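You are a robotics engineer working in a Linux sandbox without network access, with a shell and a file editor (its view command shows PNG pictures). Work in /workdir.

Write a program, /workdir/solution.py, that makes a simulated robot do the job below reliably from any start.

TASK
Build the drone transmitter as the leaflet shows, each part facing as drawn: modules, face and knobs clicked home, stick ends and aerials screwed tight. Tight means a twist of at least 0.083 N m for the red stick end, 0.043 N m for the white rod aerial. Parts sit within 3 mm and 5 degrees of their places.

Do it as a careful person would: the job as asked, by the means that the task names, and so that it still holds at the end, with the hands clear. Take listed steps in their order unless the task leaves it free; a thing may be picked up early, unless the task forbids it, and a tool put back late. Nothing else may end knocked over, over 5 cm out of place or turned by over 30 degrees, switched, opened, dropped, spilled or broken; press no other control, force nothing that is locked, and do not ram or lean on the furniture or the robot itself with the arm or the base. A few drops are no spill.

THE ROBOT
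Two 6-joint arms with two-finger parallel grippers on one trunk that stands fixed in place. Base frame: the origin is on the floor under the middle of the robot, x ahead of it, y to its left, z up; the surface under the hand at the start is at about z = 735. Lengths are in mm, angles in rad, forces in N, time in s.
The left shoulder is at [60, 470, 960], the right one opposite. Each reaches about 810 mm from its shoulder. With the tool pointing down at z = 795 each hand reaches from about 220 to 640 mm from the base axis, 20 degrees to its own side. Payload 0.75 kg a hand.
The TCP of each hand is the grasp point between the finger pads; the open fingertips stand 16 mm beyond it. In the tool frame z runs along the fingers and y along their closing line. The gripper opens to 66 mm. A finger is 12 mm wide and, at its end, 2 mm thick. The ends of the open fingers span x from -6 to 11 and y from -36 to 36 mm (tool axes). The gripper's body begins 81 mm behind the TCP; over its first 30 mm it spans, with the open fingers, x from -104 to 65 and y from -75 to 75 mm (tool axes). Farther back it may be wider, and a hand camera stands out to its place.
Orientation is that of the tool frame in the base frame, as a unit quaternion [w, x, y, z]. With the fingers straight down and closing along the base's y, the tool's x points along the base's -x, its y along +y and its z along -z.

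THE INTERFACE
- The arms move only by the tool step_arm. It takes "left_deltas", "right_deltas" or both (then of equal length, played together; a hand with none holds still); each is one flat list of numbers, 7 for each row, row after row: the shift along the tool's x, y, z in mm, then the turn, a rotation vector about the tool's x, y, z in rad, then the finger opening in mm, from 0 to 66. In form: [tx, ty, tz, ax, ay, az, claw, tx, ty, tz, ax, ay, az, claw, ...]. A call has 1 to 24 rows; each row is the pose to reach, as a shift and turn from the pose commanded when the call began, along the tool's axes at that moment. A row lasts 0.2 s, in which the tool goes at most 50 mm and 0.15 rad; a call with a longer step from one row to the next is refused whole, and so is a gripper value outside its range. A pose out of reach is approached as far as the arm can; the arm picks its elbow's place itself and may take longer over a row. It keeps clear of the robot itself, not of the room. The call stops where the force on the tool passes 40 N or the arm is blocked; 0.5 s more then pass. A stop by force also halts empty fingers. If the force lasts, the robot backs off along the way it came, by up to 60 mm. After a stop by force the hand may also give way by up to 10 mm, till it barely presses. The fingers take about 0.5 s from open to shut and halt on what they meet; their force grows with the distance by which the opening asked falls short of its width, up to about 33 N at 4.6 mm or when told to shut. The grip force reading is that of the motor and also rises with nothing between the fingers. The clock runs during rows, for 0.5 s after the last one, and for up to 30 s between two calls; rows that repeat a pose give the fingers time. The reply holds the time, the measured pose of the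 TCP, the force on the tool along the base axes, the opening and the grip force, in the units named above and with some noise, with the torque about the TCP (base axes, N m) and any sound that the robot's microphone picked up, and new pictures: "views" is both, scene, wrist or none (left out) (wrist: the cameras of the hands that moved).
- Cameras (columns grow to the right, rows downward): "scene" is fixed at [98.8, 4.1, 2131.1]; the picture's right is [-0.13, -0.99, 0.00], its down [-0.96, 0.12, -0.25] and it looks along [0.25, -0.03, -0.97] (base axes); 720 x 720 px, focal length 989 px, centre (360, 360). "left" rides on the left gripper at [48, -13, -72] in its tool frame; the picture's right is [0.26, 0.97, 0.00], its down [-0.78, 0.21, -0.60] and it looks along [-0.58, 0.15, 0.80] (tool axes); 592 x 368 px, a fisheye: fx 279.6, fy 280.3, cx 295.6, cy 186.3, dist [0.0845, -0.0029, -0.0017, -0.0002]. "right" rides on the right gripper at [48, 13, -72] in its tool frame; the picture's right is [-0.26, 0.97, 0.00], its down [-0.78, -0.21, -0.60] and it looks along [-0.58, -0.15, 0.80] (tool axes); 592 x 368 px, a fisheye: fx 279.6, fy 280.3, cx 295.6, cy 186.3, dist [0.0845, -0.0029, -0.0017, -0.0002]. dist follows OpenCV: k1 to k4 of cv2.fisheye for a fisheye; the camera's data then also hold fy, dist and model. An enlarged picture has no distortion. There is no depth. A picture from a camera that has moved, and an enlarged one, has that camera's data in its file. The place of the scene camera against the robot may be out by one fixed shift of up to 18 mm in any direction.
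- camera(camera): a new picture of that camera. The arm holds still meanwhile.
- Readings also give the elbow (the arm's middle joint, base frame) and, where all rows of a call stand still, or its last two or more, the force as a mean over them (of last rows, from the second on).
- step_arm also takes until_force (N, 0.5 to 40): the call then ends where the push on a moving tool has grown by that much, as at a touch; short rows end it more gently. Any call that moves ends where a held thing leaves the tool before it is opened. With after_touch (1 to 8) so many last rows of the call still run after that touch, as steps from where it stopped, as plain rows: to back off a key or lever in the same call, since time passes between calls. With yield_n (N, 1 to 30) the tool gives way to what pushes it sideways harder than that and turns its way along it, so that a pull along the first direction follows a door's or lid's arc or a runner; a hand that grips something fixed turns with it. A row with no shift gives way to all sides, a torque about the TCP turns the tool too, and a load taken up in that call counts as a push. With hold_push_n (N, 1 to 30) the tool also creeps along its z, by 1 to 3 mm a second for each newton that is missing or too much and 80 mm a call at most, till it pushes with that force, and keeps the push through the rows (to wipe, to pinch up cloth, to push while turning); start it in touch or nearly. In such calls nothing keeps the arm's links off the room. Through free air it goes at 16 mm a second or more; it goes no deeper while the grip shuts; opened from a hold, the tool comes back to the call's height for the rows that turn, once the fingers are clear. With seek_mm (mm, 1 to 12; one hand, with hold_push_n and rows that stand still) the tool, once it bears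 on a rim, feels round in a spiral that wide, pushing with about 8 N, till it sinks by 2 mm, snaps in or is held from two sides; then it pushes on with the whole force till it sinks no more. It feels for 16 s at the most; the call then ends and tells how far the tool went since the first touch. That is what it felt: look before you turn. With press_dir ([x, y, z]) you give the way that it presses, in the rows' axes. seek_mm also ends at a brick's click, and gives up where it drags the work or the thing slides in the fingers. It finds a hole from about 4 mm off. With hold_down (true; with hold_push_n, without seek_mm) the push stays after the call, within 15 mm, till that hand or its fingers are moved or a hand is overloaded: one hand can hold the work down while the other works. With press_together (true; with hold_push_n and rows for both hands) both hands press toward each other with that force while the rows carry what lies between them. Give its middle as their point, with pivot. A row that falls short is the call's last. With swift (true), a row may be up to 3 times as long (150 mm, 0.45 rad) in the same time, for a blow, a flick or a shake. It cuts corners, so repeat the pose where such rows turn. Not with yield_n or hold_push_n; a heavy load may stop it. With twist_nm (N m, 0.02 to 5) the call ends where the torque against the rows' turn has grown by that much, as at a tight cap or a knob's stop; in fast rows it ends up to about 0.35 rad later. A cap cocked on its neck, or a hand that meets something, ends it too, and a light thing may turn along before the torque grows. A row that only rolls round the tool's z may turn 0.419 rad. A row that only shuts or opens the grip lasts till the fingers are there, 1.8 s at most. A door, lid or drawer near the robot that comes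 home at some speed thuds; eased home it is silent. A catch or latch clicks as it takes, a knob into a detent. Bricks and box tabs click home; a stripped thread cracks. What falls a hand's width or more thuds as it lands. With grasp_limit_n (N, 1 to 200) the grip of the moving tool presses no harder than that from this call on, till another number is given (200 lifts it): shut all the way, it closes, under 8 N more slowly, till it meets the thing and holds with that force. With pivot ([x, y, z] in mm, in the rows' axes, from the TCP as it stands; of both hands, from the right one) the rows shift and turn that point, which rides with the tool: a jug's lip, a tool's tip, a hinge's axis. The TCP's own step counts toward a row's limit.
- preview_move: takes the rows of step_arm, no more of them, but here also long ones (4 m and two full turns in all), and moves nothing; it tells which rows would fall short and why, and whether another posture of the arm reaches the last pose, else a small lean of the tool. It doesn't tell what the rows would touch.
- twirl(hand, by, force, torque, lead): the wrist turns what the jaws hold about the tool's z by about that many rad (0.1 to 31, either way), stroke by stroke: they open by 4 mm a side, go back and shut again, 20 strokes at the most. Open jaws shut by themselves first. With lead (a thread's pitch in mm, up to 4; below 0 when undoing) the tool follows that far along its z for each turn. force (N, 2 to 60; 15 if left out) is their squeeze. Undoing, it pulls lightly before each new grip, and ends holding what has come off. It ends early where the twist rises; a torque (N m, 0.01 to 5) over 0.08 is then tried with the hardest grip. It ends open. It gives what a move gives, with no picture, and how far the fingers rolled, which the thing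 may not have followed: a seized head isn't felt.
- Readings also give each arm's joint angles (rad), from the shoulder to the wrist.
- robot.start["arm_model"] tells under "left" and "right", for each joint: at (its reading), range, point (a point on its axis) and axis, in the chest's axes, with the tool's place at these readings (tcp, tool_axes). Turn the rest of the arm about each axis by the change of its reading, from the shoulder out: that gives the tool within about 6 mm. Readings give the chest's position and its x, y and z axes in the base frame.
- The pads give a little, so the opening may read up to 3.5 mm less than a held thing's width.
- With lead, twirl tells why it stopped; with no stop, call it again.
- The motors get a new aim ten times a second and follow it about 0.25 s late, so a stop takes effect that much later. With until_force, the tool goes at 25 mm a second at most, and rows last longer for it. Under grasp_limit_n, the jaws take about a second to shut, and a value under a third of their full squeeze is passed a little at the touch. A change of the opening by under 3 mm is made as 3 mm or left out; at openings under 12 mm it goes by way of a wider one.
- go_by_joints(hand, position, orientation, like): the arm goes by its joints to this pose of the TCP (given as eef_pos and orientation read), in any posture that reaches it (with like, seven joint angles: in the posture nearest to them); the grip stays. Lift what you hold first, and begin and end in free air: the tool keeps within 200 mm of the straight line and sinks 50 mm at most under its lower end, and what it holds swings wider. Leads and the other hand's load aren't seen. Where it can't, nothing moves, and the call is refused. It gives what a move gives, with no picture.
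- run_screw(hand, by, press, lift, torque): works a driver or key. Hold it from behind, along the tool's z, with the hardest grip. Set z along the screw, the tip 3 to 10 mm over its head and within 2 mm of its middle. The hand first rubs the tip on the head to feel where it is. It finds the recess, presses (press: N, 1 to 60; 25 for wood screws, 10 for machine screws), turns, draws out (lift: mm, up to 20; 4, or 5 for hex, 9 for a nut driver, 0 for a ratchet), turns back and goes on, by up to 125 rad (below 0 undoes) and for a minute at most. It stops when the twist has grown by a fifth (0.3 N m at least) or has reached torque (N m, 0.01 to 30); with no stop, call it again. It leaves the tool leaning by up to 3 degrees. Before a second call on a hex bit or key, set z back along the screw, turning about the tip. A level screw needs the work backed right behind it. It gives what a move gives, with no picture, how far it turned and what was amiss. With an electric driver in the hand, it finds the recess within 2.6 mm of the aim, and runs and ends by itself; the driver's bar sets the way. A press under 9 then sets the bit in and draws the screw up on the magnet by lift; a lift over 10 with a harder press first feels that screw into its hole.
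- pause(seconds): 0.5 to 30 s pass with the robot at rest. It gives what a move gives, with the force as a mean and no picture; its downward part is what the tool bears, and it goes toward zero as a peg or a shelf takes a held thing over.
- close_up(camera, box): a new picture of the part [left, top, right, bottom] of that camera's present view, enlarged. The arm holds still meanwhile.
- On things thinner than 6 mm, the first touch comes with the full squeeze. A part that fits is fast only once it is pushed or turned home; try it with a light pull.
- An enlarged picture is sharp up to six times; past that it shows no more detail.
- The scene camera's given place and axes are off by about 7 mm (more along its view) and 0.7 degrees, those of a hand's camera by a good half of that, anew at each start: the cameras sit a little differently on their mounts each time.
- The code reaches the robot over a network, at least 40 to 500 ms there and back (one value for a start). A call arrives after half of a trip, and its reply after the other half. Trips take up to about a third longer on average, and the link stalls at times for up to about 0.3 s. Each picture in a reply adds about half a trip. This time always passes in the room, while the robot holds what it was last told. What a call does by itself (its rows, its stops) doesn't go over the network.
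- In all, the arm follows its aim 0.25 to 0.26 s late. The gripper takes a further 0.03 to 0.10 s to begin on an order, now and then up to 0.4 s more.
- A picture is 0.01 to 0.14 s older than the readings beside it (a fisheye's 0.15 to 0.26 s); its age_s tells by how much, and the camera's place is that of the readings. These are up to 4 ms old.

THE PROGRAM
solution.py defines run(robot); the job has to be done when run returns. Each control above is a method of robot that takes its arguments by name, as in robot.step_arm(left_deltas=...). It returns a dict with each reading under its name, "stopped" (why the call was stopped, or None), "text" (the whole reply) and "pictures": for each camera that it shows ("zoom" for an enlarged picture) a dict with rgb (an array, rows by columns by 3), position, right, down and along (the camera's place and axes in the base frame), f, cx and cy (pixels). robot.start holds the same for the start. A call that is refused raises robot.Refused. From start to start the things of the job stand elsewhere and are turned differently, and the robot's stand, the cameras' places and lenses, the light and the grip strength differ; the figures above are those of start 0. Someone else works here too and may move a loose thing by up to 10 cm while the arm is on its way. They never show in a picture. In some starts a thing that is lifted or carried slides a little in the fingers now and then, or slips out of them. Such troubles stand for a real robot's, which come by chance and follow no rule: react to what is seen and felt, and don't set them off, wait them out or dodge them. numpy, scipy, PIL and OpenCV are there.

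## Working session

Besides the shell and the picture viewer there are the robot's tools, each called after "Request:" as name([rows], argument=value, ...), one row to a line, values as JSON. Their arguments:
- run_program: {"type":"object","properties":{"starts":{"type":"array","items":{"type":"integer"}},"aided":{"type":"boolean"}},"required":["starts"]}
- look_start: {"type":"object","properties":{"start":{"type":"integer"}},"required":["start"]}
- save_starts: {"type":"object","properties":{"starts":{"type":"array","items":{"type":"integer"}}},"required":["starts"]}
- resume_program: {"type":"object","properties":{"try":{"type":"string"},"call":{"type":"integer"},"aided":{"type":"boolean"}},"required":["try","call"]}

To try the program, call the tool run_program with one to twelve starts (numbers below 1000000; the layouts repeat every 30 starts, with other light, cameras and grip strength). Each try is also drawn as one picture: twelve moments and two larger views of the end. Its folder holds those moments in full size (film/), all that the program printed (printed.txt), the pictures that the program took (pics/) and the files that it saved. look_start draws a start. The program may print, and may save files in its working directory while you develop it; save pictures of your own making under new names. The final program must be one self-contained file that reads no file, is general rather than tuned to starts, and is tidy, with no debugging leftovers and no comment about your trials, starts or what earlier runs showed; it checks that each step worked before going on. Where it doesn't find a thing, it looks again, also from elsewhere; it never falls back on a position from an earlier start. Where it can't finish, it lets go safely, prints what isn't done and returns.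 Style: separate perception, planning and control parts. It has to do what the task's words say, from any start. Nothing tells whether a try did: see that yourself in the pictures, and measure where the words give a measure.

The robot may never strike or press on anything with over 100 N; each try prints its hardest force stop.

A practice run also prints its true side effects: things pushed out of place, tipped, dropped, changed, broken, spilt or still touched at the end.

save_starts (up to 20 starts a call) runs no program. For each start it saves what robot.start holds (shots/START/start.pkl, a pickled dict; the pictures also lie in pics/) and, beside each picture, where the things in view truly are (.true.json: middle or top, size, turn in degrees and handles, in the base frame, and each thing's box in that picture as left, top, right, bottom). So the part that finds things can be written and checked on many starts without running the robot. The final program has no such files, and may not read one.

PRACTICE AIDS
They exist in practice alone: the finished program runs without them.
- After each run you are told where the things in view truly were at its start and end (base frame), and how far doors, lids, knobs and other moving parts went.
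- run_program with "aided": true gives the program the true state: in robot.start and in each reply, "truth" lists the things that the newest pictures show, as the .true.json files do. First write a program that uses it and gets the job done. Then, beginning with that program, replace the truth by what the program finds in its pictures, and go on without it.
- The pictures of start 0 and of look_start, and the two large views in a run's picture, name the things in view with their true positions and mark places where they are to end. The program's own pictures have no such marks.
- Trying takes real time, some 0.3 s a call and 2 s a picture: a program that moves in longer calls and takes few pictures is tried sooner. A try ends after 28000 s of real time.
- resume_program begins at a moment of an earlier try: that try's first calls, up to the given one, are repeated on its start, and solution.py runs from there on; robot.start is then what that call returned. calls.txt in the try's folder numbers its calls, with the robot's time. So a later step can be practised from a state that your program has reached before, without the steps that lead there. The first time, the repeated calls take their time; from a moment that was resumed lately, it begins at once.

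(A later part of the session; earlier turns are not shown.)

```bash
cd /workdir && cat src/60_plan.py src/62_grasps.py
```

```text
# =============================================================================
# Planning: room for the hand, postures, ways
# =============================================================================

TOOL_DOWN = np.diag([-1.0, 1.0, -1.0])
LONGEST_SPAN = 599.0
JOINT_MARGIN = np.array([0.1, 0.035, 0.1, 0.1, 0.1, 0.15])
MOST_LEAN = 55 * DEG
CARRY_HEIGHT = 66.0


def hand_points():
    """Points all over the shut hand and the track of its tips, and the side to which each moves as it opens."""
    body = join(box(30, 75, -111, -81, "finger"), box(14, 25, -111, -62, "finger").at(52),
                box(52, 30, -111, -83, "finger").at(-52), box(61, 30, -150, -111, "finger").at(-61),
                box(40, 45, -230, -111, "finger")).surface(30)
    fine, coarse = FINGERS[1].surface(4), FINGERS[1].surface(12)
    track = [(x, 0, z) for x in (-1, 3, 8) for z in range(-40, 16, 10)]
    finger = np.r_[fine[fine[:, 2] > 4], coarse[coarse[:, 2] <= 4], track]
    return np.r_[finger, finger * (1, -1, 1), body], np.repeat([1, -1, 0], [len(finger), len(finger), len(body)])


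HAND_POINTS, HAND_SIDES = hand_points()


def hand_at(tools, openings):
    """The hand's points for poses (n, 4, 4) of the tool and openings of the fingers."""
    points = HAND_POINTS + np.multiply.outer(np.outer(openings, HAND_SIDES) / 2, EY)
    return points @ tools[:, :3, :3].transpose(0, 2, 1) + tools[:, None, :3, 3]


class Terrain:
    """The height of some things over a square of the table."""

    def __init__(self, things, middle, half=170, cell=1.0):
        self.low, self.cell = middle[:2] - half, cell
        self.heights = np.zeros((int(2 * half / cell),) * 2, np.float32)
        meshes = [thing.mesh for thing in things if np.abs(thing.middle - middle)[:2].max() < half + 115]
        quads = np.concatenate([mesh.quads[mesh.normals[:, 2] > 0.01] for mesh in meshes] + [np.zeros((0, 4, 3))])
        tops = quads[..., 2].max(1) - TABLE_Z
        corners = np.round(8 * ((quads[..., :2] - self.low) / cell - 0.5))[..., ::-1].astype(np.int32)
        for k in np.argsort(tops):
            cv2.fillConvexPoly(self.heights, np.ascontiguousarray(corners[k]), float(tops[k]), shift=3)

    def under(self, points, margin):
        """The greatest height within a margin beside each point."""
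        size = 2 * round(margin / self.cell) + 1
        heights = cv2.dilate(self.heights, cv2.getStructuringElement(cv2.MORPH_ELLIPSE, (size, size)))
        cells = np.floor((points[..., :2] - self.low) / self.cell).astype(int)
        inside = ((cells >= 0) & (cells < len(heights))).all(-1)
        return heights[cells[..., 0] * inside, cells[..., 1] * inside] * inside

    def touches(self, points, margin):
        """Whether any of each row of points comes within a margin of a thing."""
        heights = self.under(points, margin)
        return ((heights > 0) & (points[..., 2] - TABLE_Z < heights + min(margin, 2.5))).any(-1)

    def crowding(self, points):
        """A cost for each row of points: inf where they hit something, 0 with ample room."""
        steps = ((7, 0.2), (4, 0.8), (2, 3.0), (0.4, np.inf))
        return sum(np.where(self.touches(points, margin), cost, 0) for margin, cost in steps)


def lean_of(tools):
    return np.arccos(np.clip(-tools[..., 2, 2], -1, 1))


def strain(arm, tools):
    """How awkward the arm's posture is at true poses (..., 4, 4) of its tool; inf out of reach."""
    q = arm.calibration.true_joints(tools)
    chain = arm.chain
    span = np.sqrt(chain.upper ** 2 + chain.fore ** 2 + 2 * chain.upper * chain.fore * np.cos(q[..., 2] - chain.crook))
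    allowed = ((q > chain.low + JOINT_MARGIN) & (q < chain.high - JOINT_MARGIN)).all(-1) & (span < LONGEST_SPAN) & (span > 200)
    allowed &= (np.abs(q[..., 3]) < 1.5) & (q[..., 4] > 0.3)
    cost = (np.maximum(span - 540, 0) / 35) ** 2 + (np.maximum(280 - span, 0) / 60) ** 2
    cost += (np.maximum(0.75 - q[..., 4], 0) / 0.25) ** 2
    cost += (np.maximum(q[..., 1] - chain.high[1] + 0.15, 0) / 0.08) ** 2
    return np.where(allowed, cost + 0.3 * q[..., 3] ** 2 + (q[..., 5] / 2.8) ** 4, np.inf)


def viewpoint(arm, target, distance, facing=None):
    """A pose of the tool from which its camera sees a point from above, clear of the fingers, or None.

    facing is the level direction from the camera's side of the hand to the fingers, if it matters.
    """
    outward = np.arctan2(*(target - arm.chain.shoulder)[1::-1])
    yaws = outward + np.arange(-150, 151, 30) * DEG if facing is None else facing + np.arange(-20, 21, 20) * DEG
    sight = unit([-0.26, -0.07 * np.sign(arm.mount[1, 3]), 0.96])
    tools, costs = [], []
    for yaw, lean in itertools.product(yaws, np.arange(-10, 51, 5) * DEG):
        R = rot(heading(outward - np.pi / 2) * lean) @ rot(EZ * yaw) @ TOOL_DOWN
        tools.append(pose(target - R @ (distance * sight + arm.mount[:3, 3]), R))
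        costs.append((np.arccos(-(R @ sight)[2]) / (25 * DEG)) ** 2 + 0.3 * norm(rotvec(R @ arm.tool[:3, :3].T)))
    costs = costs + strain(arm, np.array(tools))
    return tools[np.argmin(costs)] if np.isfinite(costs.min()) else None


def backed(tool, height):
    """The tool drawn back along its fingers until it is so much higher."""
    moved = tool.copy()
    moved[..., :3, 3] += tool[..., :3, 2] * height / tool[..., 2:3, 2]
    return moved


def route(arm, goal, things):
    """Poses from the tool to a goal: straight up, across above everything on the way, straight down."""
    first, last = arm.calibration.true_joints(np.array([arm.tool, goal]))
    count = 2 + int(max(norm(goal[:3, 3] - arm.tool[:3, 3]) / 30, np.abs(last - first).max() / 0.2))
    tools = np.array([arm.calibration.true_tool(q) for q in np.linspace(first, last, count)])
    points = hand_at(tools, np.full(count, max(arm.gap, arm.opening)))
    if arm.load:
        points = np.concatenate([points, [apply(T @ arm.grasp, arm.load.kind.skin) for T in tools]], 1)
    terrain = Terrain(things, (tools[0, :3, 3] + tools[-1, :3, 3]) / 2, 600, 5.0)
    floor = np.maximum(terrain.under(points, 25) + 16, CARRY_HEIGHT)
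    lifts = np.maximum((TABLE_Z + floor - points[..., 2]).max(1), 0)
    lifts = np.max([np.roll(np.pad(lifts, 2), k)[2:-2] for k in range(-2, 3)], 0)
    return [shifted(T, EZ * lift) for T, lift in zip(tools, lifts)] + [goal]


# =============================================================================
# Planning: how to take a part, and where to put it
# =============================================================================

RELEASE_ROOM = 7.0  # how much wider than a part the fingers open to let go of it


@dataclass
class Holds:
    """Ways to grip one thing: the tool in the thing's frame, widths, openings on the way there, and costs."""
    tools: np.ndarray
    widths: np.ndarray
    openings: np.ndarray
    costs: np.ndarray

    def __getitem__(self, index):
        return Holds(self.tools[index], self.widths[index], self.openings[index], self.costs[index])


def ways_to_take(arm, thing, things, most_lean=None, skews=(0.0,)):
    """The holds with which an arm can take a thing where it lies, the best first.

    With most_lean they are exact ones that lean no more; a skew turns the hand off the gripped faces.
    """
    tools, widths, costs = thing.kind.holds
    placed = thing.T @ tools
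    keep = (np.abs(placed[:, 2, 1]) < 0.13) & (lean_of(placed) < MOST_LEAN)
    if most_lean is not None:
        keep &= (lean_of(tools) < most_lean + 0.01) & (costs < ROUGH)
    index, skew, room = (x.ravel() for x in np.meshgrid(np.flatnonzero(keep), skews, (15, 8)))
    placed, widths = placed[index], widths[index]
    pinches = placed[:, :3, :3] @ PINCH + placed[:, :3, 3]
    placed[:, :3, :3] = about(2, skew) @ placed[:, :3, :3]
    placed[:, :3, 3] = pinches - placed[:, :3, :3] @ PINCH
    openings = np.minimum((widths + 12 * np.abs(np.sin(skew))) / np.cos(skew) + room, FULL_GAP)
    costs = costs[index] + 1.5 * (room < 10) + (lean_of(placed) / (35 * DEG)) ** 2 + 12 * np.abs(skew)

    points = hand_at(placed, openings)
    lifts = (TABLE_Z + np.maximum(Terrain([thing], thing.middle).under(points, 0) + 1, 1.5) - points[..., 2]).max(1)
    costs[lifts > 3.5] = np.inf
    placed[:, 2, 3] += np.maximum(lifts, 0)
    costs += np.maximum(strain(arm, placed), strain(arm, backed(placed, 70)))
    costs += Terrain([other for other in things if other is not thing], thing.middle).crowding(hand_at(placed, openings))
    return Holds(inverse(thing.T) @ placed, widths, openings, costs)[np.argsort(costs)[:np.isfinite(costs).sum()]]


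def leaving_costs(arm, tools, widths, terrain):
    """The cost of letting go of a part at poses (n, 4, 4) of the tool."""
    costs = strain(arm, tools)
    rounded = np.c_[np.round(tools[:, :3].reshape(-1, 12), 1), widths] + 0.0
    reached = np.flatnonzero(np.isfinite(costs))
    _, first, same = np.unique(rounded[reached], axis=0, return_index=True, return_inverse=True)
    points = hand_at(tools[reached[first]], np.minimum(widths[reached[first]] + RELEASE_ROOM, FULL_GAP))
    costs[reached] += terrain.crowding(points)[same.ravel()]
    return costs


def seating_costs(arm, kind, seat, tools, widths, things):
    """For each hold (rows) and each of the part's like turns (columns), the cost of seating it so."""
    placed = (seat @ kind.turns)[None] @ tools[:, None]
    costs = leaving_costs(arm, placed.reshape(-1, 4, 4), np.repeat(widths, len(kind.turns)), Terrain(things, seat[:3, 3]))
    return costs.reshape(placed.shape[:2]) + (lean_of(tools)[:, None] / (14 * DEG)) ** 2


def plan_fitting(arm, thing, seat, things):
    """The best hold with which an arm takes a thing straight to its seat, or None."""
    kind = thing.kind
    if not thing.upright:
        return None
    holds = ways_to_take(arm, thing, things, 0 if kind.twist else 46 * DEG)
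    if len(holds.costs) == 0:
        return None
    others = [other for other in things if other is not thing]
    holds.costs += seating_costs(arm, kind, seat, holds.tools, holds.widths, others).min(1)
    return holds[holds.costs.argmin()] if np.isfinite(holds.costs.min()) else None


@dataclass
class Move:
    """An arm is to take a thing with a hold and leave it at a pose."""
    cost: float
    arm: object
    thing: Thing
    hold: Holds
    goal: np.ndarray


def any_ways_to_take(arm, thing, things):
    holds = ways_to_take(arm, thing, things)
    if len(holds.costs) and holds.costs[0] < 4:
        return holds
    return ways_to_take(arm, thing, things, skews=np.arange(-30, 31, 15) * DEG)


def free_spots(scene, thing, things, shoulder):
    """Places with room for a thing, and what they cost the arm at a shoulder that has to take it from there."""
    spots, room = scene.cells[::4, ::4].reshape(-1, 2), scene.room(things)[::4, ::4].ravel() - thing.kind.radius
    distance = norm(spots - shoulder[:2])
    costs = np.minimum((np.maximum(distance - 520, 0) / 35) ** 2, 6 + distance / 200)
    costs += (np.maximum(330 - distance, 0) / 50) ** 2 + (22 / np.maximum(room, 1)) ** 2
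    costs += norm(spots - thing.middle[:2]) / 400
    return spots[room > 12], costs[room > 12]


def clear_of_table(resting, tools, widths, least):
    """Which holds of a resting thing have level fingers and a hand that stays so high above the table."""
    tools = resting @ tools
    clear = (np.abs(tools[:, 2, 1]) < 0.13) & (lean_of(tools) < MOST_LEAN)
    clear[clear] = hand_at(tools[clear], widths[clear])[..., 2].min(1) > TABLE_Z + least
    return clear


def best_holds_at(arm, goals, tools, openings, costs, terrain):
    """For each goal of a thing, which hold suits an arm best there, and its cost."""
    placed = goals[:, None] @ tools
    costs = costs + np.maximum(strain(arm, placed), strain(arm, backed(placed, 70)))
    rows, best = np.arange(len(goals)), costs.argmin(1)
    return best, costs[rows, best] + terrain.crowding(hand_at(placed[rows, best], openings[best]))


def righting_costs(arm, kind, resting, goals, terrain):
    """What it will cost an arm to stand a thing up that is left at each of these goals."""
    if resting[2, 2] > 0.5:
        return 0.0
    tools, widths, _ = kind.holds
    both = clear_of_table(resting, tools, widths, -2) & clear_of_table(kind.resting(EZ, np.eye(3)), tools, widths, 1)
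    if not both.any():
        return 25.0
    return 9 + np.minimum(best_holds_at(arm, goals, tools[both], widths[both] + 15, 0, terrain)[1], 9)


def plan_ferry(arms, fitter, thing, scene, keep_free=()):
    """The best move that brings a thing nearer to standing upright within easy reach of the fitting arm."""
    kind, moves = thing.kind, []
    others = scene.besides(thing)
    terrain = Terrain(others, np.array([450.0, 0, TABLE_Z]), 750, 3.0)
    spots, spot_costs = free_spots(scene, thing, others + list(keep_free), fitter.chain.shoulder)
    for arm in arms:
        holds = any_ways_to_take(arm, thing, scene.things)
        beyond = np.maximum(norm(spots - arm.chain.shoulder[:2]) - 600, 0)
        chosen = np.argsort(spot_costs + (beyond / 60) ** 2)
        chosen = np.r_[chosen[:16], chosen[16:160:9]]
        for rest, _ in kind.rests:
            resting = kind.resting(np.zeros(3), rest)
            usable = holds[np.flatnonzero(clear_of_table(resting, holds.tools, holds.widths, 1))[:24]]
            if len(usable.costs) == 0 or len(chosen) == 0:
                continue
            goals = np.array([flat_pose(*spot, 0, k * np.pi / 6) @ resting for spot in spots[chosen] for k in range(12)])
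            turning = 1 - ((goals[:, None] @ usable.tools)[..., :3, 0] * (thing.T @ usable.tools)[:, :3, 0]).sum(-1)
            best, costs = best_holds_at(arm, goals, usable.tools, usable.openings, usable.costs + 0.3 * turning, terrain)
            costs += np.repeat(spot_costs[chosen], 12) + righting_costs(fitter, kind, resting, goals, terrain)
            moves.append(Move(costs.min(), arm, thing, usable[best[costs.argmin()]], goals[costs.argmin()]))
    return min((move for move in moves if np.isfinite(move.cost)), key=lambda move: move.cost, default=None)


def in_the_way(arms, thing, things):
    """A loose neighbour without which a thing could be taken, or None."""
    for other in sorted(things, key=lambda other: norm(other.middle - thing.middle))[1:5]:
        rest = [each for each in things if each is not other]
        if other.kind in LEAFLET_ORDER and any(len(any_ways_to_take(arm, thing, rest).costs) for arm in arms):
            return other
    return None


BASE_CORNERS = np.array([(-85, -70, 0), (85, -70, 0), (85, 70, 0), (51, 91, 0), (-51, 91, 0), (-85, 70, 0)])
SEAT_POINTS = np.array([seat[:3, 3] for kind in LEAFLET_ORDER for seat in kind.seats])


def slide(start, goals, fraction):
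    """Poses on the way along the table from a start to goals (..., 4, 4)."""
    turns = wrap(np.arctan2(goals[..., 1, 0], goals[..., 0, 0]) - yaw_of(start))
    between = goals.copy()
    between[..., :3, :3] = about(2, yaw_of(start) + fraction * turns)
    between[..., :3, 3] = start[:3, 3] + fraction * (goals[..., :3, 3] - start[:3, 3])
    return between


def gaps_to_base(sites, thing):
    """The distance of a thing from the base's outline at each of many sites."""
    kind = thing.kind
    points = apply(thing.T, kind.hull[::1 + len(kind.hull) // 24])[:, :2] if kind.radius > 35 else thing.middle[None, :2]
    local = (points - sites[:, None, :2, 3]) @ sites[:, :2, :2]
    body, lugs = (norm(np.maximum(np.abs(local - middle) - half, 0)).min(1)
                  for middle, half in (((0, 0), (63, 48)), ((0, 40), (29, 29))))
    return np.minimum(body, lugs) - 22 - (0 if kind.radius > 35 else kind.radius)


def site_costs(sites, scene, shoulder):
    """How badly the base stands at each site for the fitting arm."""
    seats, corners = (points @ sites[:, :3, :3].transpose(0, 2, 1) + sites[:, None, :3, 3]
                      for points in (SEAT_POINTS, BASE_CORNERS))
    distances = norm(seats[..., :2] - shoulder[:2])
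    costs = np.maximum(distances.max(1) - 525, 0) / 7 + np.maximum(distances.max(1) - 570, 0) / 2
    costs += np.maximum(290 - distances.min(1), 0) / 10 + np.maximum(sites[:, 1, 3] + 170, 0) / 40
    return costs + 50 * (scene.at(scene.room([]), corners) < 14).any(1)


def plan_site(arms, fitter, scene):
    """A slide of the base to a better site and the things that have to make way for it, or None."""
    base = scene.base
    others = scene.besides(base)
    sites = np.array([base.T] + [flat_pose(x, y, TABLE_Z, yaw_of(base.T) + k * 15 * DEG)
                                 for x in range(300, 560, 15) for y in range(-360, 30, 15) for k in range(-4, 5)])
    costs = site_costs(sites, scene, fitter.chain.shoulder)
    way = [slide(base.T, sites, fraction) for fraction in np.linspace(0.1, 1, 8)]
    blocks = []
    for thing in others:
        gaps = np.array([gaps_to_base(step, thing) for step in way])
        present = gaps_to_base(sites[:1], thing)[0]
        blocks.append((gaps.min(0) < min(10, present - 2)) | (gaps[-1] < min(16, present - 2)))
        costs[blocks[-1]] += np.inf if thing.kind in (HOLDER, AERIAL) else 1.2 + thing.kind.radius / 40
        costs += np.maximum(45 - gaps[-1], 0) / 12 * (thing.kind is AERIAL)
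    costs[1:] += 2 + norm(sites[1:, :3, 3] - base.T[:3, 3]) / 150 + 0.7 * norm(sites[1:, :3, 0] - base.T[:3, 0])
    best, made_way = Move(costs[0], None, base, None, base.T), []
    for arm in arms:
        holds = ways_to_take(arm, base, [base])[:40]
        hopeful = np.flatnonzero(costs < best.cost)
        at_goal = 0.4 * (holds.costs + strain(arm, sites[hopeful, None] @ holds.tools)).min(1, initial=np.inf)
        order = np.argsort(costs[hopeful] + at_goal)[:60]
        for k, least in zip(hopeful[order], (costs[hopeful] + at_goal)[order]):
            if least >= best.cost:
                break
            blockers = [thing for thing, block in zip(others, blocks) if block[k]]
            terrain = Terrain([thing for thing in others if thing not in blockers],
                              (base.middle + sites[k, :3, 3]) / 2, 400, 2.0)
            tools = np.array([base.T] + [step[k] for step in way[1::2]])[:, None] @ holds.tools
            points = np.concatenate([hand_at(step, holds.openings) for step in tools], 1)
            totals = costs[k] + 0.4 * (holds.costs + strain(arm, tools).max(0)) + terrain.crowding(points)
            if totals.min() < best.cost:
                best, made_way = Move(totals.min(), arm, base, holds[totals.argmin()], sites[k]), blockers
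    return (best, made_way) if best.arm else None


def clearance(thing, tool, opening):
    """How far above its gripping pose the tool has to stay for the fingertips to clear a thing, with some to spare."""
    tips = hand_at(tool[None], [opening])[0]
    tips = tips[HAND_POINTS[:, 2] > FINGERTIP - 1]
    return max((Terrain([thing], thing.middle).under(tips, 12) + TABLE_Z - tips[:, 2]).max(), 0) + 6


def squared(grasp, hold):
    """A thing's pose in the tool's frame once the shutting fingers have centred it and turned it to their faces."""
    closing = grasp[:3, :3] @ hold[:3, 1]
    R = rot(turn_between(closing, EY)) @ grasp[:3, :3]
    spot = apply(hold, PINCH)
    return pose(apply(grasp, spot) * (1, 0, 1) - R @ spot, R)


def in_fingers(tool, grasp, kind, slack):
    """The estimate for a held thing, which may have slid along the pads and turned between them."""
    T = tool @ grasp
    estimate = within(T, [slack, 0.3, slack], [0.012, 0.02 * slack, 0.012], tool)
    lever = carried(apply(tool, PINCH), T[:3, 3])
    spin = np.eye(6)
    spin[3:, 3:] -= np.outer(T[:3, 2], T[:3, 2]) * (not kind.period)
    return Estimate(T, spin @ lever @ estimate.cov @ lever.T @ spin + 1e-9 * np.eye(6))


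def laid_flat(T, like):
    """A pose at the place and yaw of one and at the height and tilt of another."""
    turn = rotvec(T @ inverse(like))[2]
    return pose((*T[:2, 3], like[2, 3]), rot(EZ * turn) @ like[:3, :3])
```

```bash
cd /workdir && cat src/70_arm.py src/80_job.py
```

```text
# =============================================================================
# Control: one arm with its gripper and camera
# =============================================================================

ROW_SHIFT, ROW_TURN, MOST_ROWS = 45.0, 0.135, 24
FRICTION = np.array([0.003, 0.017, 0.008, 0.005, 0.005, 0.005])  # how far a joint's aim leads it when it slides
DROOP = np.array([0, -0.012, 0, 0, 0, 0])  # aim less reading, in the middle of the friction
GIVE = 1e-3 / np.array([110, 200, 250, 30, 55, 20])  # rad of lead for each N mm of torque
POSE_WEIGHTS = np.array([1, 1, 1, 45, 45, 45])  # mm that count as much as a mm or a rad of error
WIDE_BOX = [86, 0, 506, 368]


class Arm:
    """Moves the tool to true poses in spite of soft joints that stick."""

    def __init__(self, robot, side):
        start = robot.start
        self.robot, self.side = robot, side
        self.chain = Chain(start["arm_model"][side], np.array(start["chest position"]))
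        self.lens = start["pictures"][side]
        self.calibration = Calibration(self.chain, self.joints_read(start))
        self.clicked = False  # whether something has been heard to snap home
        self.read(start)
        self.mount = self.stated_mount = inverse(self.chain.forward(self.q)) @ View(self.lens).read
        self.load, self.grasp = None, None  # the thing in the fingers, and its pose in the tool's frame
        self.aim = self.q.copy()  # the joints as commanded
        self.opening = FULL_GAP
        self.mat_colour = View(self.lens).mat_colour

    @property
    def q(self):
        return self.calibration.q

    @property
    def tool(self):
        return self.calibration.tool(self.q)

    def joints_read(self, reply):
        w, x, y, z = reply[self.side + "_orientation"]
        return self.chain.refine(np.array(reply[self.side + "_joint angles"])[MOVING_JOINTS] * self.chain.signs,
                                 pose(reply[self.side + "_eef_pos"], Rotation.from_quat([x, y, z, w]).as_matrix()))

    def read(self, reply):
        self.reply = reply
        self.gap = reply[self.side + "_finger_gap"]
        self.force = np.array(reply[self.side + "_contact_force"])
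        self.clicked |= any(line.startswith("heard") and ("snap" in line or "click" in line)
                            for line in reply["text"].splitlines())
        self.calibration.track(self.joints_read(reply))
        return reply

    def send(self, poses, **options):
        """One call with rows through these poses, which are given as the readings give them."""
        back = inverse(self.chain.forward(self.aim))
        rows = [[*(back @ T)[:3, 3], *rotvec(back @ T), self.opening] for T in poses]
        reply = self.read(self.robot.step_arm(**{self.side + "_deltas": np.ravel(rows).tolist()}, **options))
        self.aim = self.chain.joints(poses[-1])
        return reply

    def follow(self, aims, pace=1.0, **options):
        """Runs through joint aims in rows that are short enough; False if it was stopped."""
        poses, last = [], self.aim
        for aim in aims:
            step = difference(self.chain.forward(aim), self.chain.forward(last))
            turn = max(norm(step[3:]), np.abs(aim - last).max())
            count = int(1.1 * max(norm(step[:3]) / ROW_SHIFT, turn / ROW_TURN) / pace) + 1
            poses += [self.chain.forward(last + (aim - last) * k / count) for k in range(1, count + 1)]
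            last = aim
        for first in range(0, len(poses), MOST_ROWS):
            if self.send(poses[first:first + MOST_ROWS], **options)["stopped"]:
                self.aim = self.q + DROOP
                return False
        return True

    def step_joints(self, step):
        """Moves the joints by a small step; those with none are left in the middle of their friction."""
        before, lead = self.q, np.sign(step) * FRICTION
        self.follow([before + step + DROOP + lead])
        moved = self.q - before
        doubt = self.q + DROOP + np.sign(moved) * FRICTION - self.aim
        self.aim = self.aim + np.where(np.abs(moved) > 0.002, 0.5 * doubt, -0.3 * lead)

    def glide(self, poses, pace=1.0, **options):
        """Moves through true poses of the tool; each joint's aim leads it by its friction."""
        goals = np.array([self.q] + [self.calibration.joints(T) for T in poses])
        steps = np.diff(goals, axis=0)
        leads = np.where(np.abs(steps) > 0.002, np.sign(steps), 0) * FRICTION
        done = self.follow(goals[1:] + DROOP + leads, pace, **options)
        if done:
            self.aim = np.where(np.abs(steps[-1]) > 2 * FRICTION, self.q + DROOP + leads[-1], self.aim)
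        return done

    def miss(self, T, point):
        """The nudge that a point of the tool lacks to its place under the pose T."""
        return difference(T @ pose(point), self.tool @ pose(point))

    def jacobian_at(self, point):
        return carried(self.tool[:3, 3], apply(self.tool, point)) @ self.calibration.jacobian()

    def settle(self, T, point=(0, 0, FINGERTIP), across=0.6, upright=1.5, turn=0.9 * DEG, yaw=0.9 * DEG, tries=14):
        """Small steps until a point of the tool is in place; the light wrist takes the last of them."""
        weights = POSE_WEIGHTS * (1, 1, 0.3, 1, 1, 1)
        for _ in range(tries):
            miss = self.miss(T, point)
            if norm(miss[:2]) < across and abs(miss[2]) < upright and (np.abs(miss[3:]) < (turn, turn, yaw)).all():
                return True
            J = self.jacobian_at(point)
            step = np.linalg.solve(J.T * weights ** 2 @ J + np.diag([1e3] * 3 + [1] * 3), J.T * weights ** 2 @ miss)
            heavy = J[:, :3] * step[:3]
            sideways = np.abs(step[0]) * norm(J[:2, 0]) > 0.5 * turn * self.chain.hand
            in_plane = abs(miss[2]) > 0.8 * upright or abs(step[1:3].sum() + step[4]) + abs(
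                norm(heavy[:2, 1:].sum(1)) / self.chain.hand) > 0.7 * turn
            step[:3] *= np.array([sideways, in_plane, in_plane]) & (np.abs(step[:3]) > 0.0012)
            light = J[:, 3:] * weights[:, None]
            step[3:] = np.linalg.solve(light.T @ light + np.eye(3), light.T @ (weights * (miss - J[:, :3] @ step[:3])))
            step[3:] *= np.abs(step[3:]) > np.array([0.55 * across / self.chain.hand] * 2 + [0.5 * yaw])
            before = self.q  # DEV
            self.step_joints(step)
            log('    settle', miss, 'step', 1000 * step[None], 'got', 1000 * (self.q - before)[None], level=3)  # DEV
        return False

    def press(self, goal, point, most, guided=0.0, enough=lambda: False):
        """Lowers a point of the tool toward its place, pushing with up to so many N where it is held up.

        Waist and elbow rest, and the push is shared out among the joints so that it acts straight down.
        Less than guided mm above its place, it lets the work steer it. Returns how far above its place it stays.
        """
        force, stalls, waits, height = 0.0, 0, 0, -self.miss(goal, point)[2]
        for _ in range(30):
            wanted = self.miss(goal, point) * (height > guided)
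            waits = waits + 1 if norm(wanted[:2]) > 0.8 and force < 5 and waits < 2 else 0
            wanted[2], joints = (0, [3, 4, 5]) if waits else (-2, [1, 3, 4, 5])
            J, step = self.jacobian_at(point), np.zeros(6)
            step[joints] = np.linalg.lstsq(J[:, joints] * POSE_WEIGHTS[:, None], wanted * POSE_WEIGHTS, rcond=None)[0]
            start = self.q + DROOP + np.sign(step) * (np.abs(step) > 0.0012) * FRICTION - force * GIVE * J[2]
            stopped = not self.follow([start, start + step])
            sunk, height = height + self.miss(goal, point)[2], -self.miss(goal, point)[2]
            log('  press f %.0f' % force, 'height %.1f' % height, 'miss', self.miss(goal, point), 'F', self.force, 'gap', self.gap, 'wait', waits, level=1)  # DEV
            stalls = stalls + 1 if force >= most and sunk < 0.3 else 0
            if stopped or enough() or height < -4 or stalls > (height > 1):
                break
            if not waits:
                force = np.clip(force + (2 - sunk) * (0.9 if force < 3 else 2.5), -3, most)
        return height

    def wiggle(self):
        """Circles and twists the tool a little while it keeps up its push."""
        angles = np.linspace(0, 4 * np.pi, 17)
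        ways = np.c_[np.zeros((17, 3)), np.sin(angles), np.cos(angles), np.sin(1.5 * angles)]
        self.follow(self.aim + 0.022 * np.sin(angles / 4)[:, None] * ways)

    def roll(self, spin, row, push=0.0, **options):
        """Turns the tool about its own axis, by so much a row, till its last joint reads spin; False if it was stopped."""
        start = self.q + DROOP - push * GIVE * self.calibration.jacobian()[2]
        angles = np.linspace(start[5], spin, min(int(abs(spin - start[5]) / row) + 2, MOST_ROWS))
        if self.send([self.chain.forward(np.r_[start[:5], angle]) for angle in angles], **options)["stopped"]:
            self.aim = self.q + DROOP
        return not self.reply["stopped"]

    def twist(self):
        """The torque that holds against a roll of the tool, as a mean of three readings."""
        replies = [self.reply] + [self.read(self.robot.pause(seconds=0.5)) for _ in range(2)]
        log('  twists', [r[self.side + "_torque"][2] for r in replies], level=1)  # DEV
        return -np.mean([reply[self.side + "_torque"] for reply in replies], 0) @ self.tool[:3, 2]

    def relax(self):
        self.follow([self.q + DROOP])

    def grip(self, opening, **options):
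        self.opening = float(np.clip(opening, 0, FULL_GAP))
        return self.send([self.chain.forward(self.q + DROOP)], **options)

    def box_around(self, points, margin):
        """The box in the camera's own wide-angle picture that holds these points."""
        local = apply(inverse(self.tool @ self.mount), points)
        angle = np.arctan2(norm(local[:, :2]), local[:, 2])
        radius = angle * np.polyval([*self.lens["dist"][::-1], 1], angle ** 2) * self.lens["f"]
        pixels = unit(local[:, :2]) * radius[:, None] + (self.lens["cx"], self.lens["cy"])
        size = np.array(self.lens["rgb"].shape[1::-1])
        low, high = np.clip(pixels.min(0) - margin, 0, size), np.clip(pixels.max(0) + margin, 0, size)
        middle, half = np.clip((low + high) / 2, 30, size - 30), max((high - low).max() / 2, 32)
        return np.r_[np.maximum(middle - half, 0), np.minimum(middle + half, size)].astype(int).tolist()

    def look(self, points=None, margin=12):
        """A wide view, which also improves the calibration, or an enlarged one of some points."""
        box = WIDE_BOX if points is None else self.box_around(points, margin)
        view = View(self.robot.close_up(camera=self.side, box=box)["pictures"]["zoom"], self.mat_colour)
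        self.calibration.track(self.chain.refine(self.q, view.read @ inverse(self.stated_mount)))
        view.hand = fingers_mesh(self.gap).moved(inverse(self.mount))
        view.T, cov = self.calibration.camera(self.mount)
        view.located = False
        if points is None:
            found = locate_on_grid(view, cov)
            if found:
                self.calibration.learn(self.mount, *found)
                view.T, view.located, self.mat_colour = self.tool @ self.mount, True, view.mat_colour
        if self.load:
            self.load.T = self.tool @ self.grasp
        return view

    def find_mount(self):
        """Sets the camera's true place on the gripper by the outline of the fingers; True if it is sure."""
        view = View(self.robot.close_up(camera=self.side, box=WIDE_BOX)["pictures"]["zoom"])
        view.T = self.stated_mount
        fingers, best = fingers_mesh(self.gap), Estimate(np.eye(4), None)
        for shift in (0, -5, 5, 0):
            start = pose(best.T[:3, 3] + EZ * shift)
            found = fit(view, fingers, within(start, 3.5, 0.005), least_contrast=0.6)
            best = max(best, found, key=lambda estimate: estimate.support)
        self.mount = inverse(best.T) @ self.stated_mount
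        return best.support > 0.7


# =============================================================================
# The job
# =============================================================================

STATIONS = [(460, 120), (370, 0), (320, 160), (320, 380), (460, 380), (600, 380), (600, 120)]
EASY_FIT = 4.5  # a part that costs more to fit from where it lies is first brought nearer


class Stuck(Exception):
    """The job cannot go on."""


class Job:
    """Finds the parts, brings the base within the right arm's easy reach, and fits them in the leaflet's order."""

    def __init__(self, robot):
        self.scene = Scene()
        self.fitter, self.helper = self.workers = [Worker(robot, side, self.scene) for side in ("right", "left")]
        self.ferried = set()

    def use(self, worker):
        """Gets the other arm out of the way."""
        for other in self.workers:
            if other is not worker:
                other.park()
        return worker

    def scan_at(self, worker, point, distance, facing=None, any_rest=False):
        goal = viewpoint(worker, np.array([*point[:2], TABLE_Z]), distance, facing)
        if goal is not None:
            self.use(worker).travel(goal)
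            worker.scan(any_rest)

    def survey(self):
        for worker in self.workers:
            worker.park()
        for worker in self.workers:
            side = np.sign(worker.chain.shoulder[1])
            if worker is self.helper:
                worker.calibration.share_stand(self.fitter.calibration)
            self.use(worker).travel(viewpoint(worker, np.array([460, side * 120, TABLE_Z]), 350, 0.0))
            sure = worker.find_mount()
            log('mount', sure, difference(worker.mount, worker.stated_mount))  # DEV
            for x, y in STATIONS:
                self.scan_at(worker, (x, side * y), 350, 0.0)
        log('lacking', [kind.name for kind in self.scene.lacking()])  # DEV

    def search(self):
        """Looks for the things that are not known: first where the arm is, then all over, from changing places."""
        for attempt in range(3):
            for worker in sorted(self.workers, key=lambda worker: worker.parked):
                side = np.sign(worker.chain.shoulder[1])
                here = [] if worker.parked else [worker.tool[:3, 3]]
                stations = [np.array([x + 45 * attempt, side * (y + 60 * attempt - 60)]) for x, y in STATIONS]
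                for point in here + sorted(stations, key=lambda point: norm(point - worker.tool[:2, 3])):
                    if not self.scene.lacking():
                        return
                    self.scan_at(worker, point, 330 - 30 * attempt, any_rest=True)
        if self.scene.lacking():
            raise Stuck(f"the {self.scene.lacking()[0].name} cannot be found")

    def ferry(self, thing, keep_free=()):
        move = plan_ferry(self.workers, self.fitter, thing, self.scene, keep_free)
        if move is None:
            neighbour = in_the_way(self.workers, thing, self.scene.things)
            move = neighbour and plan_ferry(self.workers, self.fitter, neighbour, self.scene, [*keep_free, neighbour])
        if move is None:
            raise Stuck(f"the {thing.kind.name} cannot be taken")
        worker = self.use(move.arm)
        worker.take(move.thing, move.hold)
        worker.lift()
        worker.leave(move.goal)
        self.ferried.add(move.thing)

    def place_base(self):
        """One step toward having the base at a good site; True once it is."""
        plan = plan_site(self.workers, self.fitter, self.scene)
        if plan is None:
            return True
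        move, blockers = plan
        log('site', move.arm.side, move.goal[:2, 3], 'cost %.1f' % move.cost, [thing.kind.name for thing in blockers])  # DEV
        track = [Thing(BASE, slide(self.scene.base.T, move.goal, fraction)) for fraction in np.linspace(0, 1, 6)]
        for thing in blockers:
            self.ferry(thing, track)
        worker = self.use(move.arm)
        worker.take(move.thing, move.hold)
        worker.drag(move.goal)
        return False

    def fit_part(self, kind, seat):
        """One step toward having a part in a seat; True once it is."""
        scene = self.scene
        things = sorted(scene.all_of(kind), key=lambda thing: (not thing.upright, norm(thing.middle - self.fitter.chain.shoulder)))
        for thing in things:
            hold = plan_fitting(self.fitter, thing, scene.base.T @ seat, scene.things)
            if hold and (hold.costs < EASY_FIT or thing in self.ferried):
                worker = self.use(self.fitter)
                worker.take(thing, hold)
                worker.lift()
                worker.insert(seat)
                return True
        self.ferry(things[0])
        return False

    def recover(self):
        """Puts back what a hand still holds."""
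        for worker in self.workers:
            if worker.load:
                worker.leave(worker.taken_from)

    def persist(self, step, *arguments):
        for _ in range(10):
            try:
                self.recover()
                self.search()
                checkpoint(self)  # DEV
                if step(*arguments):
                    return
            except Setback as setback:
                log('SETBACK', setback)  # DEV
        raise Stuck("too many setbacks")

    def build(self):
        if not self.scene.things:  # DEV
            self.survey()
        if not self.scene.fitted:  # DEV
            self.persist(self.place_base)
        for kind in LEAFLET_ORDER:
            for seat in kind.seats[self.scene.fitted.count(kind):]:
                self.persist(self.fit_part, kind, seat)
                if kind.clicks and not self.fitter.clicked:
                    self.persist(self.fitter.push_home, kind, seat)
                if kind.thread:
                    self.persist(self.fitter.tighten, kind, seat)
        self.fitter.park()


def run(robot):
    job = Job(robot)
    try:
        job.build()
        print("The transmitter is built.")
    except Stuck as reason:
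        print("Not finished:", reason)
```

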